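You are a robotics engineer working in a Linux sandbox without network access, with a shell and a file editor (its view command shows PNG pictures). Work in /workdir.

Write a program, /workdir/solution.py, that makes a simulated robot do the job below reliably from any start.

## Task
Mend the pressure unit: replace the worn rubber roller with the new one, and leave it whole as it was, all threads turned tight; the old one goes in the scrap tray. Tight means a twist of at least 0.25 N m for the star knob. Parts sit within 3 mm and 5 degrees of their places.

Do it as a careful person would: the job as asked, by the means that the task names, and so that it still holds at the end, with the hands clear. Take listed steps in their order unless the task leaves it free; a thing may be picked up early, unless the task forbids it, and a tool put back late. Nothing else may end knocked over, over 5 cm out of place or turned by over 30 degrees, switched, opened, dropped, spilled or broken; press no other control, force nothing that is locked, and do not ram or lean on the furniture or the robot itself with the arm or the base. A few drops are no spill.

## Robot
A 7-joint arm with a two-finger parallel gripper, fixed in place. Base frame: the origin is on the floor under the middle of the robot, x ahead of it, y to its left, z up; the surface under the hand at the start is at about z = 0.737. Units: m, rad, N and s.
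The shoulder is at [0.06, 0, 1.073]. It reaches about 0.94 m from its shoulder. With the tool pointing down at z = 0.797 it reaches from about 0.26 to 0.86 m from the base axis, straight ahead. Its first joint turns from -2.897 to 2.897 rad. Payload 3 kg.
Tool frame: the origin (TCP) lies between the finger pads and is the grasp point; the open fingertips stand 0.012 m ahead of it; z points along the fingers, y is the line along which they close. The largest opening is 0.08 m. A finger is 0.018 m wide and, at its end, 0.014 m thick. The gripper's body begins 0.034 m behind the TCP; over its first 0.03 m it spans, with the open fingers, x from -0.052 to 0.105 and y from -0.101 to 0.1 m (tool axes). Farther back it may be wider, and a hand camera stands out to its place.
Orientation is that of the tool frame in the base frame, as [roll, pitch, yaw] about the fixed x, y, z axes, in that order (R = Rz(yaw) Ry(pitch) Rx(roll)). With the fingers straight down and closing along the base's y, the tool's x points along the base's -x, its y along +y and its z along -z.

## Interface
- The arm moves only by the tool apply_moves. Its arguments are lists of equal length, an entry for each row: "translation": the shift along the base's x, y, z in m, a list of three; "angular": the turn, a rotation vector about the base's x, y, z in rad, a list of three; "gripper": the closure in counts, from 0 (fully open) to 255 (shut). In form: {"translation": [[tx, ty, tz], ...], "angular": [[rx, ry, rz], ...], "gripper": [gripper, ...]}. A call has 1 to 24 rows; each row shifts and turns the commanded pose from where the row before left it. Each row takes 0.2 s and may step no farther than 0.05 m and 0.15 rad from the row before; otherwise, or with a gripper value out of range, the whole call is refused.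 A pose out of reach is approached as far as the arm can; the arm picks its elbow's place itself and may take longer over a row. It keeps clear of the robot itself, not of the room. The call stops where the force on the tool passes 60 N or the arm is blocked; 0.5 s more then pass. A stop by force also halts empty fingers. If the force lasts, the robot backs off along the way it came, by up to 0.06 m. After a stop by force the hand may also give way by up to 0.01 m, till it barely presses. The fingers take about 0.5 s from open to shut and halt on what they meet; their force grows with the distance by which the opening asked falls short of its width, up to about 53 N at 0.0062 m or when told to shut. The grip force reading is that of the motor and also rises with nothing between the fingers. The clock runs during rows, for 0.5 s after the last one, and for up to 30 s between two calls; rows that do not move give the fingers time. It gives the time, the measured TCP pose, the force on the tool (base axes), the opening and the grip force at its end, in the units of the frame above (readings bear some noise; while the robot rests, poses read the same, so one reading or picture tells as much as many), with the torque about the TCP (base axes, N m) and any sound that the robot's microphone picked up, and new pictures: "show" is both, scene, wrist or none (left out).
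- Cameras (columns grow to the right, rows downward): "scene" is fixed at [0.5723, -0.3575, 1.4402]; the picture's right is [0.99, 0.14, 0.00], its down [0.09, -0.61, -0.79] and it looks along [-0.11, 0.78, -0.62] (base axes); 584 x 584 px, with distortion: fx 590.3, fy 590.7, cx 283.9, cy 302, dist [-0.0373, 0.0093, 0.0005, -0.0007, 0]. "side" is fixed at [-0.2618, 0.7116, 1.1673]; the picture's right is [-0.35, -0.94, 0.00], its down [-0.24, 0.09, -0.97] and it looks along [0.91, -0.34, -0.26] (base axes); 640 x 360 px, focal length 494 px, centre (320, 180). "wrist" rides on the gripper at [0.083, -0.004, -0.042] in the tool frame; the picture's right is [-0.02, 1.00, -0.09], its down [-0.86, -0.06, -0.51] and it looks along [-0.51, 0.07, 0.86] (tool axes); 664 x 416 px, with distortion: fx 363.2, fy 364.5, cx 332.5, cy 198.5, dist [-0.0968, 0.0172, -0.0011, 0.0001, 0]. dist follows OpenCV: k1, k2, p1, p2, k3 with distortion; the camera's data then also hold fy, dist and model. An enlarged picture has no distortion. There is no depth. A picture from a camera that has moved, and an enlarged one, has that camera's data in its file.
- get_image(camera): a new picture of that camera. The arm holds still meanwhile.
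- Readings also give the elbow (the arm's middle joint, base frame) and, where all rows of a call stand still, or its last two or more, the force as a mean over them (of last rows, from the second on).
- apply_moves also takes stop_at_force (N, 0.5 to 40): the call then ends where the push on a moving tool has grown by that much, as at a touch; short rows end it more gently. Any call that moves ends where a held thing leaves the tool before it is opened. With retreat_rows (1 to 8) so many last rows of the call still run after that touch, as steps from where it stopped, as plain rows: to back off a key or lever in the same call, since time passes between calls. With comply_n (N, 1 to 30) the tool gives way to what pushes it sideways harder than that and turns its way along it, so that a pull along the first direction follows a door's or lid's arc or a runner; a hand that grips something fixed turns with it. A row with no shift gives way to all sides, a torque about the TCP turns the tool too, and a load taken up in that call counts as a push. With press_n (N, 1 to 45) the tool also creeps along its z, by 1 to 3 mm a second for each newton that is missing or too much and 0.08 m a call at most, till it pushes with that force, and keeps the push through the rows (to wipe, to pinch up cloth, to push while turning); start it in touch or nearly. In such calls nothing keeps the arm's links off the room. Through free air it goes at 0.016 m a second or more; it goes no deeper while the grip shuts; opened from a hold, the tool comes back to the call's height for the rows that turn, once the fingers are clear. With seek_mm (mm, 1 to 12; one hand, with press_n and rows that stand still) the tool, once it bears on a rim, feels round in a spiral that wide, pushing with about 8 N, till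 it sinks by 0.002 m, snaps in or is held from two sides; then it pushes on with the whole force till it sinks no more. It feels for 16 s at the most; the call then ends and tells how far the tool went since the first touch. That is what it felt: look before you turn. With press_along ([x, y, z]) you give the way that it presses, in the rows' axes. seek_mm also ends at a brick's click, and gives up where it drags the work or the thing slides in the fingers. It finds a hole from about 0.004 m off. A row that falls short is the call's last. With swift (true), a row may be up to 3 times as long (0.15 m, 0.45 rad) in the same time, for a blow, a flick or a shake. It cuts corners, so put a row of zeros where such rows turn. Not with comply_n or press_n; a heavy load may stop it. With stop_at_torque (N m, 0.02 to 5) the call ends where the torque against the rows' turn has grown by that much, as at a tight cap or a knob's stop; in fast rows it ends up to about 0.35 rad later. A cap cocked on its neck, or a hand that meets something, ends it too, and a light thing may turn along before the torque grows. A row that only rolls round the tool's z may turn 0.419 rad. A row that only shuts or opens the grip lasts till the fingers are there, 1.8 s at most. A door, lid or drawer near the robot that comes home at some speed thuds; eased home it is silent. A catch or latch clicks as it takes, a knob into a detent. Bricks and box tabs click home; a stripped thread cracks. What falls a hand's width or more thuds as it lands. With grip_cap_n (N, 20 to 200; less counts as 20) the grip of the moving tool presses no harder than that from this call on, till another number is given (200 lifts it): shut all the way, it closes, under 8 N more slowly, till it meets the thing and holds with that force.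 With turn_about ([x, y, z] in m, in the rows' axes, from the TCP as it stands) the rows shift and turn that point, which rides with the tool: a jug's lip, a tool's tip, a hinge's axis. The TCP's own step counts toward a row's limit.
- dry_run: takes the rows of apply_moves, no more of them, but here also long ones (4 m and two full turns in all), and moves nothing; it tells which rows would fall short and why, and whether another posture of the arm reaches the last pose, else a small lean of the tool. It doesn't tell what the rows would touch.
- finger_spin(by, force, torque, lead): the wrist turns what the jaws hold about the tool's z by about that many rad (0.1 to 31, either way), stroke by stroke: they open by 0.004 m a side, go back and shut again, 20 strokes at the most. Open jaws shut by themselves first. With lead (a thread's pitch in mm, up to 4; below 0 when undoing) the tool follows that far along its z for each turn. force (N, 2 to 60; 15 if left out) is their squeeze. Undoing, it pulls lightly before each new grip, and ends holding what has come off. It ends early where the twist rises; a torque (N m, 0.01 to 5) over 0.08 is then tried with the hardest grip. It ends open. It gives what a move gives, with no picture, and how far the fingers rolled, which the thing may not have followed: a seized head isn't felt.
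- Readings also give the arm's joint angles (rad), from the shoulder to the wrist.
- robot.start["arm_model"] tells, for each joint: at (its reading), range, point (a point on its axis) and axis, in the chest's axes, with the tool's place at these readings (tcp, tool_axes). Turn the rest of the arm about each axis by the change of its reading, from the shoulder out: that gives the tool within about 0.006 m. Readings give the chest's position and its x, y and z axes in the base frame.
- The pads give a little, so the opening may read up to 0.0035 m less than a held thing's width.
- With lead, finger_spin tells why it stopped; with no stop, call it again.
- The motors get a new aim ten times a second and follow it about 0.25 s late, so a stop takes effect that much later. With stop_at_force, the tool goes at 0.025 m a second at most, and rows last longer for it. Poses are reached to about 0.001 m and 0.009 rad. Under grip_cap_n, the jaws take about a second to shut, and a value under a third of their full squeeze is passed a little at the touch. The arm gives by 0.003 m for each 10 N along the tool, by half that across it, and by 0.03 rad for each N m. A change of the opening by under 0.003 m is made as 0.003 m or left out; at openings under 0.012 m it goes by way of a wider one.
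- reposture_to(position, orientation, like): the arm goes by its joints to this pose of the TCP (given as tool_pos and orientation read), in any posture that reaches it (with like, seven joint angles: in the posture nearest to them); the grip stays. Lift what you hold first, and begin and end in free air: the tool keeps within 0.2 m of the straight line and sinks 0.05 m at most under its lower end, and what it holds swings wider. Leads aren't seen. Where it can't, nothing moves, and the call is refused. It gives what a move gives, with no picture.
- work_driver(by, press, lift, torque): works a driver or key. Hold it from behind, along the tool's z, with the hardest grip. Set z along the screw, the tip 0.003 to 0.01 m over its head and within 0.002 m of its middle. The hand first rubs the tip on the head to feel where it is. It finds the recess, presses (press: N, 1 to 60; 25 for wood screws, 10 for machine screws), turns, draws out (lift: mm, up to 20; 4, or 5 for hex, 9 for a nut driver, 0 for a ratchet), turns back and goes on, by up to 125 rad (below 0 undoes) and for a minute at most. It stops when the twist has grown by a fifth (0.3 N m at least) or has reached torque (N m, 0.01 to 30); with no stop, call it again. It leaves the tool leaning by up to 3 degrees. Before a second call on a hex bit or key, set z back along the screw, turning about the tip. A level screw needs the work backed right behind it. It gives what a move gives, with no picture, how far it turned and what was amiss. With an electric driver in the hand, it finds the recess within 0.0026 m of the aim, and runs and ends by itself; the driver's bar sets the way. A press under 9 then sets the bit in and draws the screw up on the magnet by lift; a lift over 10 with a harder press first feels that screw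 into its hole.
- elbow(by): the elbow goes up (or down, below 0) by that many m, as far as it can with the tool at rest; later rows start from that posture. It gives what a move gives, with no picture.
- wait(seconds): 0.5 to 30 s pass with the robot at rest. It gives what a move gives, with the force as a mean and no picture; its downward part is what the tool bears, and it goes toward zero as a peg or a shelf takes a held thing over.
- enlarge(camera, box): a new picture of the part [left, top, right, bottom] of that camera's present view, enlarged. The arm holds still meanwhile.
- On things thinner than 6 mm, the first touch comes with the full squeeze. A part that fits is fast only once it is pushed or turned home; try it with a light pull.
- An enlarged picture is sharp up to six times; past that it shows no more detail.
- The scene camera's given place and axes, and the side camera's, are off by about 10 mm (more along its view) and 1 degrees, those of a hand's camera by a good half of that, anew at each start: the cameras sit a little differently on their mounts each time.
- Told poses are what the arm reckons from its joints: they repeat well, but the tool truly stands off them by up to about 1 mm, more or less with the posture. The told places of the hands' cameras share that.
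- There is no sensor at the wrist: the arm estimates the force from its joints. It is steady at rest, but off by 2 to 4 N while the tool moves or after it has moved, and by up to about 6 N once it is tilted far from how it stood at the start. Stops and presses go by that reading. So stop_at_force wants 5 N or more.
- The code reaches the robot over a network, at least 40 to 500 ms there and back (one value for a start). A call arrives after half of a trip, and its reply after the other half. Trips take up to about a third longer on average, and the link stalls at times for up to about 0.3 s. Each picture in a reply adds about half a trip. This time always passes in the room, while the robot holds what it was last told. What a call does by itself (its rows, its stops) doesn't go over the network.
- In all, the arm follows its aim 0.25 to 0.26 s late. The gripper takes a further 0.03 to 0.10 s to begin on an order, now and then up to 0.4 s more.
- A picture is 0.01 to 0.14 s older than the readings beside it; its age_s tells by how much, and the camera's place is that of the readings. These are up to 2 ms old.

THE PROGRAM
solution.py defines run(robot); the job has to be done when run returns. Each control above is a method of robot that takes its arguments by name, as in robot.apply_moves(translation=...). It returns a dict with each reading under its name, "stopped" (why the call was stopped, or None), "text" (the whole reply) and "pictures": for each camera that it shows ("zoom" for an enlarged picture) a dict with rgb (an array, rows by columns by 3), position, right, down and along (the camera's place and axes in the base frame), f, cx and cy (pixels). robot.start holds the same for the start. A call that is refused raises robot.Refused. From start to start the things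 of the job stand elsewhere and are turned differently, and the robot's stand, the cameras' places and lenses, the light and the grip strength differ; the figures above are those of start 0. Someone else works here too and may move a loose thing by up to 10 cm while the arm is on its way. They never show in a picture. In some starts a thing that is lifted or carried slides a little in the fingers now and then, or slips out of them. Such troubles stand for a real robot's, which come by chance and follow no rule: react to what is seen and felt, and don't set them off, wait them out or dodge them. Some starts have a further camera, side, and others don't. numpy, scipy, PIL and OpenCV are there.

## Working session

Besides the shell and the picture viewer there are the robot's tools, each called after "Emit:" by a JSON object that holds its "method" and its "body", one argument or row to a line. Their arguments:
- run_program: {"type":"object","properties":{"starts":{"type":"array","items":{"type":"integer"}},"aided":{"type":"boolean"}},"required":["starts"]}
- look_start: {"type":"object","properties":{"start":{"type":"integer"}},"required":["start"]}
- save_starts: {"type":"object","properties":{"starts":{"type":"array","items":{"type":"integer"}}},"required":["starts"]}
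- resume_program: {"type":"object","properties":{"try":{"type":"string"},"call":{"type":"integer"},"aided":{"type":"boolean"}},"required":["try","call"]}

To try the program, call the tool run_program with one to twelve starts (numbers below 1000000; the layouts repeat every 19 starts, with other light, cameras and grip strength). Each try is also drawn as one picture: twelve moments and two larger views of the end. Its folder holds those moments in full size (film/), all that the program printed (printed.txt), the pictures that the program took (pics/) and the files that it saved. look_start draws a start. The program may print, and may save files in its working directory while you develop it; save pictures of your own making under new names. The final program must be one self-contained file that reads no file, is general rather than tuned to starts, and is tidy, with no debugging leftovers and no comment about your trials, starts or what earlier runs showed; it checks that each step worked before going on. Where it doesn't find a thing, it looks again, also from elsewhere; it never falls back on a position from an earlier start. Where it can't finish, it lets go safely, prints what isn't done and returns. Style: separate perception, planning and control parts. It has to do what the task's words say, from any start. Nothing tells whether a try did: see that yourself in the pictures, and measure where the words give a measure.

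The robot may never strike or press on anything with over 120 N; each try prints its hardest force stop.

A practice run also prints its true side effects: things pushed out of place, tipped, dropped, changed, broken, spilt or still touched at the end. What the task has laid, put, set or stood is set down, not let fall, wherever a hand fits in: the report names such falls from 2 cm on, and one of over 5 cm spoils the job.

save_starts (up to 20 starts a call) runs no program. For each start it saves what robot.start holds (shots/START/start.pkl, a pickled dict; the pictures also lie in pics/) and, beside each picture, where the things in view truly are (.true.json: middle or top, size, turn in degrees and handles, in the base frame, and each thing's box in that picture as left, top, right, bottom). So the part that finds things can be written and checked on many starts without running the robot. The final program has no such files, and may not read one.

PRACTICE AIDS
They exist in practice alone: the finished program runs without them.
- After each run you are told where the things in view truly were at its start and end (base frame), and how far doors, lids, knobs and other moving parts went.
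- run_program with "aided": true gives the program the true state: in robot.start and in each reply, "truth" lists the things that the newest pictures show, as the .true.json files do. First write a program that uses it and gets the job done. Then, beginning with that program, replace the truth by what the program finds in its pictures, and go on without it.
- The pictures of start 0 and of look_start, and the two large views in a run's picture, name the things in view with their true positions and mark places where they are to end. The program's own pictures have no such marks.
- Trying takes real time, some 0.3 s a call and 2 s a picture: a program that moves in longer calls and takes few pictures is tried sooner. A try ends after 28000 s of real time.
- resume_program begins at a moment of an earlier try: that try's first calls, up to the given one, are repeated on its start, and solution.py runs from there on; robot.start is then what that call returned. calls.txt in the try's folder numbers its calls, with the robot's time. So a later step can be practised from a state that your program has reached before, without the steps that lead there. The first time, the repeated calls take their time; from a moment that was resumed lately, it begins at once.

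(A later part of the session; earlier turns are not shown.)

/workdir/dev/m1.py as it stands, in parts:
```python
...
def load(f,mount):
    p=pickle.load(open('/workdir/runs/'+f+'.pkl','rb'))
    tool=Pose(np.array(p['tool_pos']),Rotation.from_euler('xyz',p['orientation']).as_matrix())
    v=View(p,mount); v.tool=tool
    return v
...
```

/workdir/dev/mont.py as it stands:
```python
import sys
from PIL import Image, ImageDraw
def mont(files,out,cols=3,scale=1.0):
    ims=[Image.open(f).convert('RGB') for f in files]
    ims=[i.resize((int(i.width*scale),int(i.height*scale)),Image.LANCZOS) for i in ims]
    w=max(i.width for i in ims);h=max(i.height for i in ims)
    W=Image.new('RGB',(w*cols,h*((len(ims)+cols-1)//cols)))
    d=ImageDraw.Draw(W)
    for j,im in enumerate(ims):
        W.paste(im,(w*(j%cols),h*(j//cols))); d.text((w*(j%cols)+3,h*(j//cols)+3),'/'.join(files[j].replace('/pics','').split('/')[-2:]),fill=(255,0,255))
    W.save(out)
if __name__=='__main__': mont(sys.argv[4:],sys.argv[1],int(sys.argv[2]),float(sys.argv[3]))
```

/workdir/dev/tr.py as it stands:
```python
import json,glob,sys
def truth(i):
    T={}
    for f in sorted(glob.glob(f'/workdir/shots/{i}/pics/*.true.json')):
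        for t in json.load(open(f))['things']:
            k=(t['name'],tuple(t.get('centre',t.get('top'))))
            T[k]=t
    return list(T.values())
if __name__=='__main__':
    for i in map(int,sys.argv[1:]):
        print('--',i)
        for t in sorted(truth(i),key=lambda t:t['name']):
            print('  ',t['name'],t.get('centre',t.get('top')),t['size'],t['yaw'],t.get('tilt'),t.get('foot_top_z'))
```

View /workdir/view/a.png

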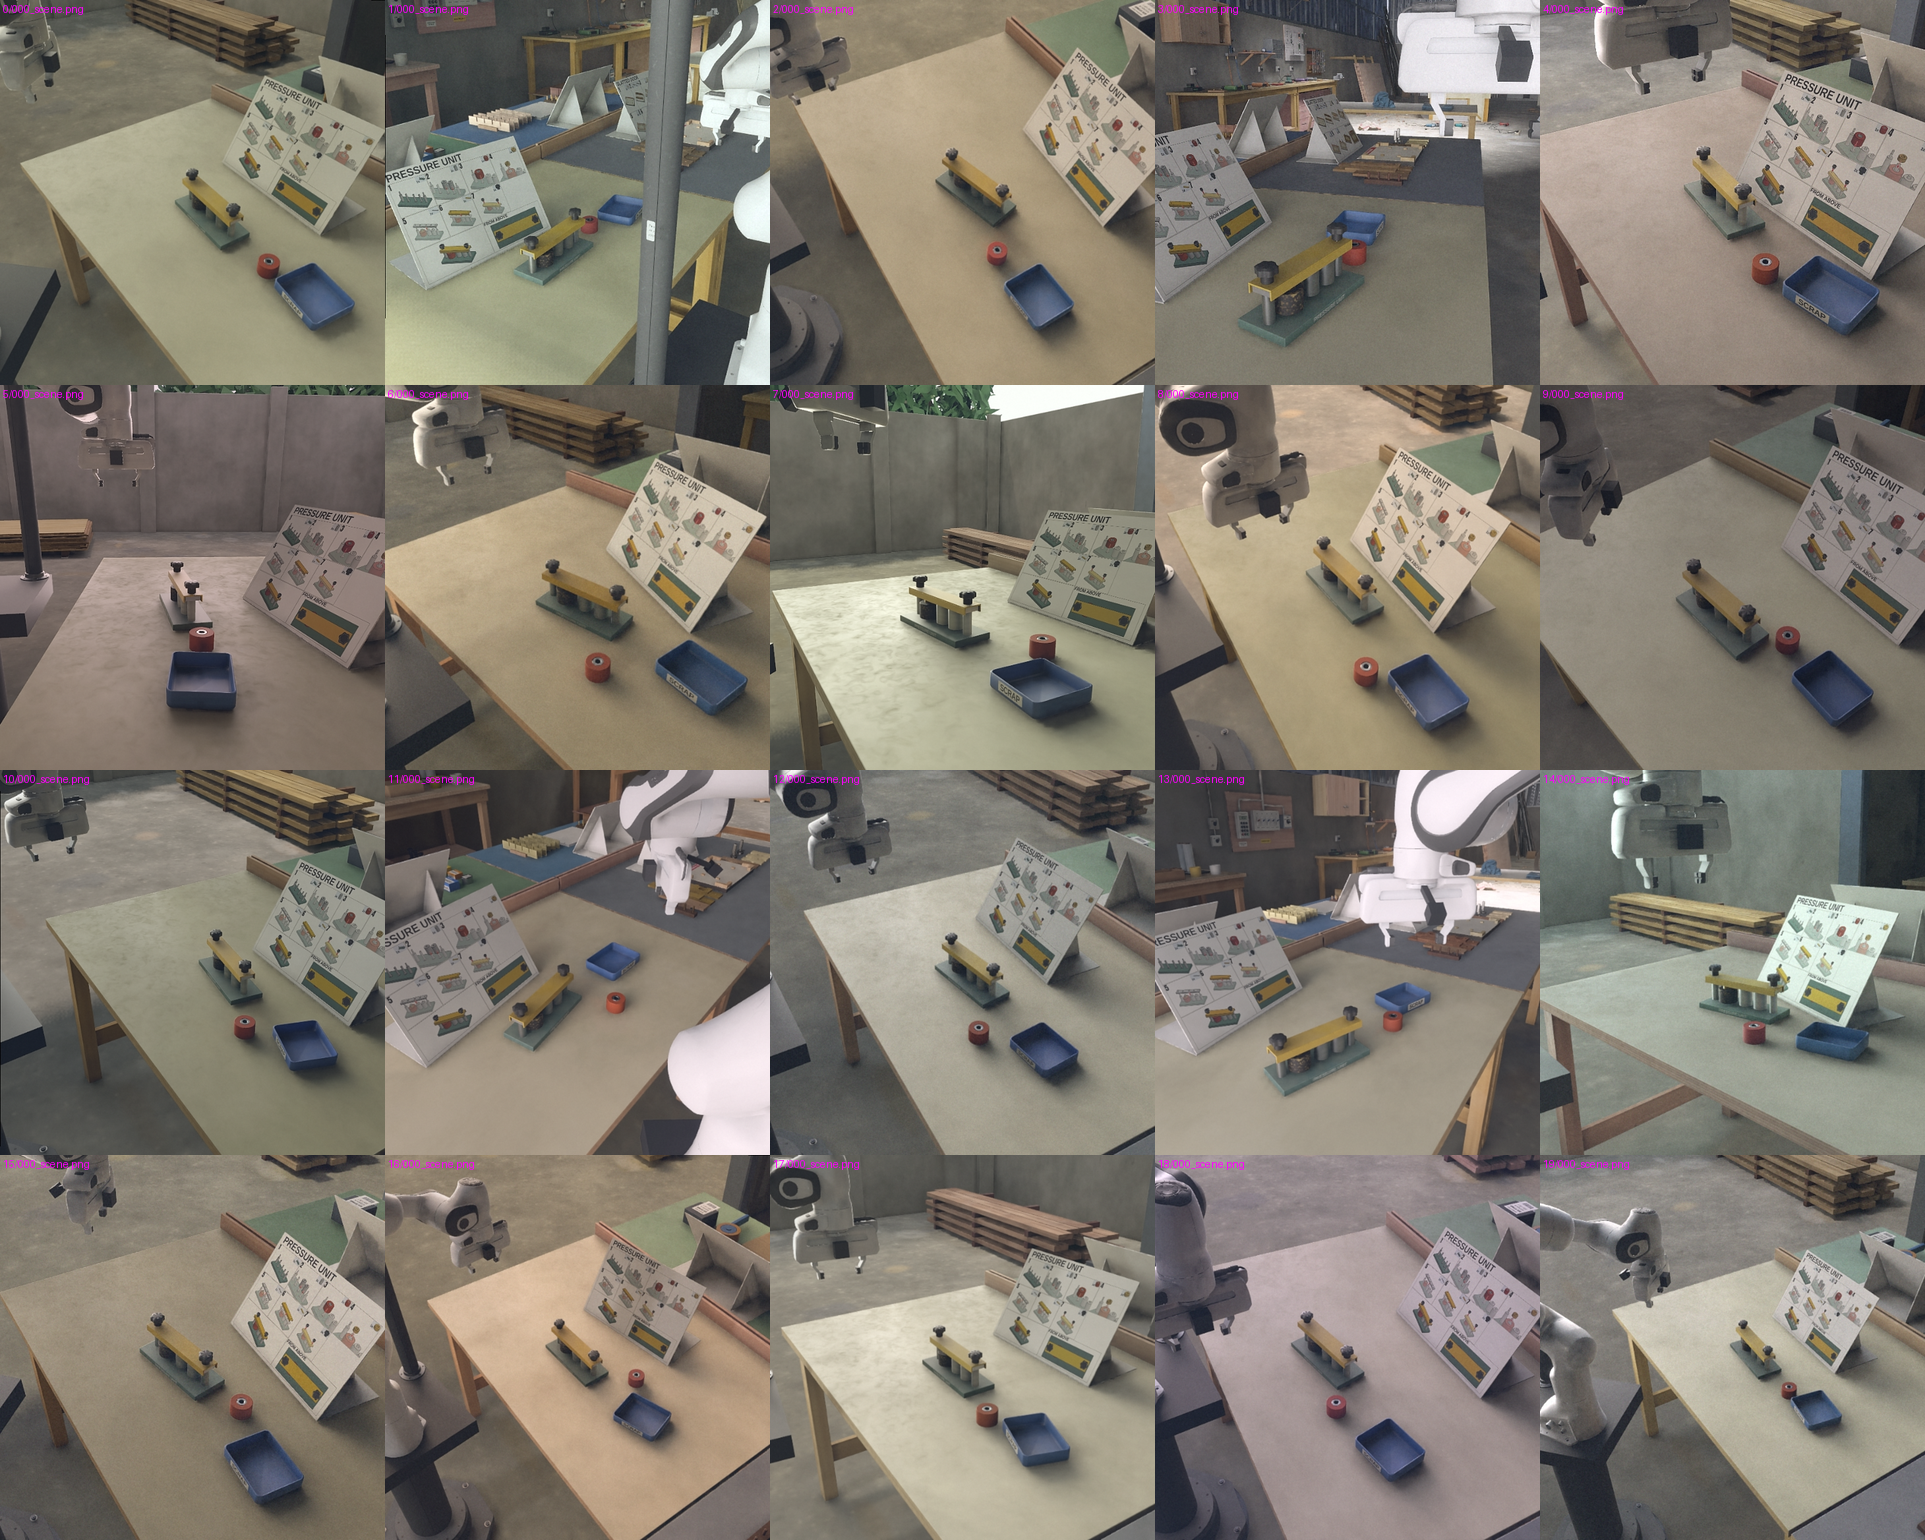

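```bash
cd /workdir && ls runs/00[2456]_start0/*.png | tr '\n' ' ' | sed 's#runs/##g; s#_start0##g'; python dev/mont.py view/a.png 3 1 runs/002_start0/w1.png runs/004_start0/s0_0.png runs/004_start0/s0_1.png runs/005_start0/s5_0.png runs/005_start0/s5_1.png runs/005_start0/s3_2.png runs/006_start0/new_0.png runs/006_start0/bra_0.png runs/006_start0/bri_0.png runs/006_start0/fin_0.png runs/006_start0/sta_0.png runs/009_start0/kn.png
```

```text
002/film.png 002/hand_scene.png 002/hand_side.png 002/leaf_scene.png 002/unit_scene.png 002/unit_side.png 002/w1.png 002/w2.png 002/w2z.png 002/w2z1.png 002/w2z2.png 002/w2z3.png 002/w2z4.png 002/w3.png 002/w4.png 002/w5.png 002/w5z.png 002/w6.png 004/film.png 004/k0_0.png 004/k0_1.png 004/k0_2.png 004/k0_3.png 004/k1_0.png 004/k1_1.png 004/k1_2.png 004/k1_3.png 004/s0_0.png 004/s0_1.png 004/s0_2.png 004/s0_t0.png 004/s0_t1.png 004/s1_0.png 004/s1_1.png 004/s1_2.png 005/b_a.png 005/b_b.png 005/b_c.png 005/b_d.png 005/b_side.png 005/c_a.png 005/c_b.png 005/c_c.png 005/c_d.png 005/c_side.png 005/film.png 005/g_a.png 005/g_b.png 005/g_c.png 005/g_d.png 005/g_side.png 005/low.png 005/lowz.png 005/r_a.png 005/r_b.png 005/r_c.png 005/r_d.png 005/r_side.png 005/s2_0.png 005/s2_1.png 005/s2_2.png 005/s3_0.png 005/s3_1.png 005/s3_2.png 005/s4_0.png 005/s4_1.png 005/s4_2.png 005/s5_0.png 005/s5_1.png 005/s5_2.png 005/s6_0.png 005/s6_1.png 005/s6_2.png 005/s7_0.png 005/s7_1.png 005/s7_2.png 005/s8_0.png 005/s8_1.png 005/s8_2.png 006/bra_0.png 006/bra_1.png 006/bri_0.png 006/bri_1.png 006/film.png 006/fin_0.png 006/fin_1.png 006/new_0.png 006/new_1.png 006/sta_0.png 006/sta_1.png 
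```

View /workdir/view/a.png

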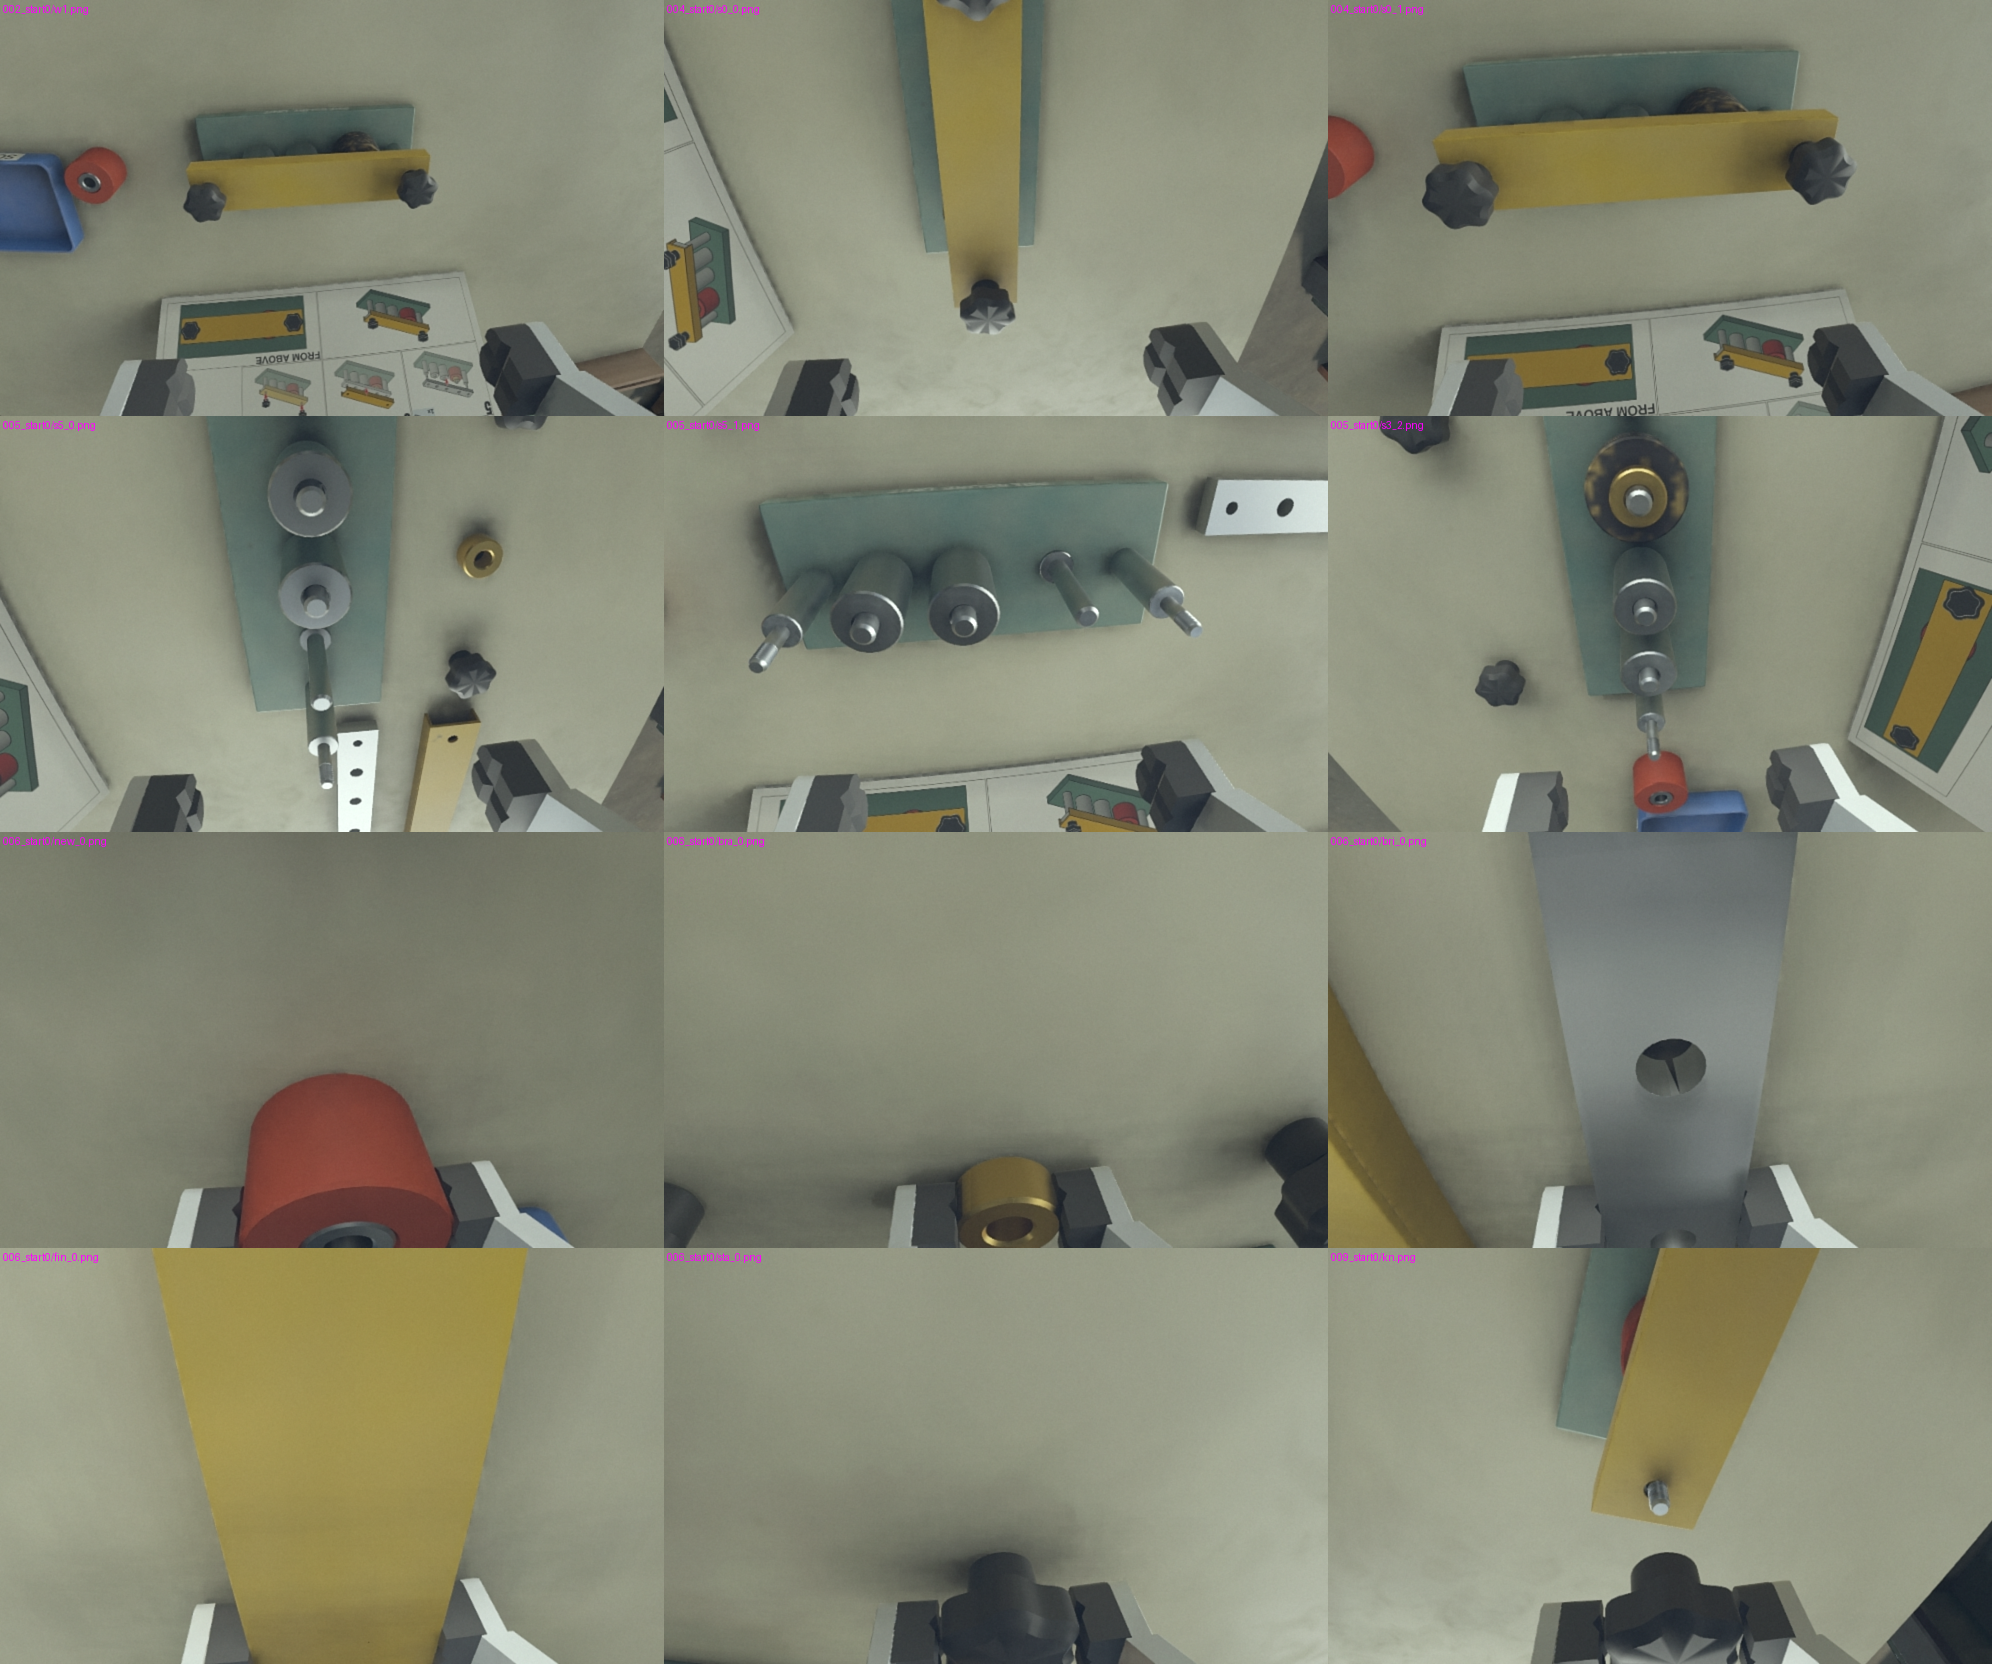

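```bash
cd /workdir && df -h . | tail -1; python - <<'E'
import pickle,numpy as np,sys
sys.path.insert(0,'dev')
from tr import truth
np.set_printoptions(precision=3,suppress=True,linewidth=200)
s=pickle.load(open('shots/0/start.pkl','rb')); print(s['arm_model']); print(s.keys()); print({k:v for k,v in s['pictures']['wrist'].items() if k!='rgb'})
for i in range(20):
    s=pickle.load(open(f'shots/{i}/start.pkl','rb')); T={t['name']:t for t in truth(i)}
    g=T['finger guard']; c=np.array(g['centre']); y=np.radians(g['yaw']); S=np.array([.06,0,0])
    w=np.array(T['worn rubber roller']['centre'])-S if 'worn rubber roller' in T else c-S
    b=np.arctan2(w[1],w[0]); R=np.array([[np.cos(y),np.sin(y),0],[-np.sin(y),np.cos(y),0],[0,0,1]])
    lf=[(n,R@(np.array(t['centre'])-c),t['size'],t['yaw']-g['yaw']) for n,t in T.items() if 'leaf' in n]
    d=lambda p:round(float(np.hypot(p[0]-.06,p[1])),2)
    tp=np.array(s['tool_pos'])-S
    print(i,'tw',round((b-y+np.pi)%(2*np.pi)-np.pi,2),'r',d(c),d(T['new roller']['centre']),d(T['scrap']['top']),'cam',R@(s['pictures']['scene']['position']-c),'z0',s['tool_pos'][2],'off',round((s['joint angles'][6]-np.arctan2(tp[1],tp[0])+s['orientation'][2])%6.283,2),lf)
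E
python dev/mont.py view/a.png 3 0.9 runs/002_start0/hand_scene.png runs/002_start0/hand_side.png runs/005_start0/r_side.png
```

```text
/dev/vda        252G  1.6G   80G   2% /
{'at': [1.27112, -0.32062, 0.18064, 2.35445, 0.06336, 1.1041, 1.41389], 'range': [[-2.86234, 2.86234], [-1.72788, 1.72788], [-2.86234, 2.86234], [0.10472, 3.03687], [-2.86234, 2.86234], [-0.57596, 3.12414], [-3.64774, 2.07694]], 'point': [[0.06, 0.0, 0.0], [0.06, 0.0, 0.0], [0.0306, -0.0952, 0.2999], [0.0392, -0.0172, 0.3255], [0.0933, 0.3589, 0.2261], [0.0933, 0.3589, 0.2261], [0.107, 0.4458, 0.1191]], 'axis': [[0.0, 0.0, 1.0], [-0.9555, 0.2951, 0.0], [-0.093, -0.3011, 0.949], [-0.9902, 0.1274, -0.0566], [0.1392, 0.882, -0.4502], [-0.9878, 0.1559, -0.0002], [0.0001, -0.0004, -1.0]], 'slides': [False, False, False, False, False, False, False], 'tcp': [0.107, 0.4458, 0.0191], 'tool_axes': [[-1.0, -0.0003, -0.0001], [-0.0003, 1.0, -0.0004], [0.0001, -0.0004, -1.0]]}
dict_keys(['stopped', 'text', 'clock', 'tool_pos', 'orientation', 'ft_force', 'wrist_torque', 'gripper_width', 'grasp_force', 'joint angles', 'elbow', 'chest position', 'chest axes', 'pictures', 'arm_model'])
{'position': array([0.025, 0.443, 1.134]), 'right': array([0.02 , 0.996, 0.089]), 'down': array([ 0.858, -0.063,  0.509]), 'along': array([ 0.513,  0.066, -0.856]), 'f': 363.2, 'cx': 332.5, 'cy': 198.5, 'fy': 364.5, 'dist': array([-0.097,  0.017, -0.001,  0.   ,  0.   ]), 'model': 'radial', 'age_s': 0.038}
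0 tw 1.72 r 0.64 0.66 0.73 cam [ 0.65  -0.482  0.63 ] z0 1.0922 off 3.09 []
1 tw 1.54 r 0.61 0.67 0.72 cam [-0.867 -0.685  0.612] z0 1.0421 off 3.14 []
2 tw 1.13 r 0.72 0.74 0.84 cam [ 0.596 -0.689  1.066] z0 1.0552 off 2.9 []
3 tw 1.71 r 0.67 0.7 0.82 cam [-0.551 -0.415  0.337] z0 1.0749 off 3.07 []
4 tw 1.58 r 0.63 0.66 0.77 cam [ 0.752 -0.403  0.52 ] z0 1.1165 off 3.14 []
5 tw 1.41 r 0.62 0.7 0.76 cam [ 0.914 -0.189  0.291] z0 1.0532 off 2.92 []
6 tw 1.4 r 0.56 0.5 0.69 cam [ 0.489 -0.652  0.571] z0 1.073 off 3.03 []
7 tw 1.53 r 0.59 0.74 0.69 cam [ 0.764 -0.546  0.266] z0 1.1262 off 3.18 []
8 tw 1.52 r 0.55 0.55 0.68 cam [ 0.692 -0.449  0.66 ] z0 1.0184 off 3.14 []
9 tw 1.54 r 0.7 0.8 0.83 cam [ 0.549 -0.394  0.695] z0 1.0392 off 3.14 []
10 tw 1.61 r 0.74 0.72 0.86 cam [ 1.075 -0.516  0.726] z0 1.0816 off 2.93 []
11 tw 1.29 r 0.53 0.48 0.67 cam [-0.553 -0.444  0.615] z0 1.0779 off 3.15 []
12 tw 1.4 r 0.7 0.66 0.81 cam [ 0.893 -0.71   0.799] z0 1.0666 off 2.89 []
13 tw 1.98 r 0.66 0.63 0.72 cam [-0.339 -0.568  0.42 ] z0 1.0534 off 3.14 []
14 tw 1.33 r 0.71 0.64 0.78 cam [ 0.743 -1.041  0.379] z0 1.1228 off 3.14 []
15 tw 1.35 r 0.61 0.72 0.75 cam [ 0.797 -0.655  0.874] z0 1.086 off 3.14 []
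16 tw 1.54 r 0.63 0.78 0.75 cam [ 0.985 -0.74   1.201] z0 1.0862 off 2.98 []
17 tw 1.51 r 0.68 0.7 0.8 cam [ 1.083 -0.637  0.613] z0 1.0644 off 2.87 []
18 tw 1.32 r 0.53 0.53 0.68 cam [ 0.849 -0.618  0.915] z0 1.1136 off 3.11 []
19 tw 1.72 r 0.64 0.66 0.73 cam [ 1.275 -0.693  1.046] z0 1.0516 off 3.14 []
```

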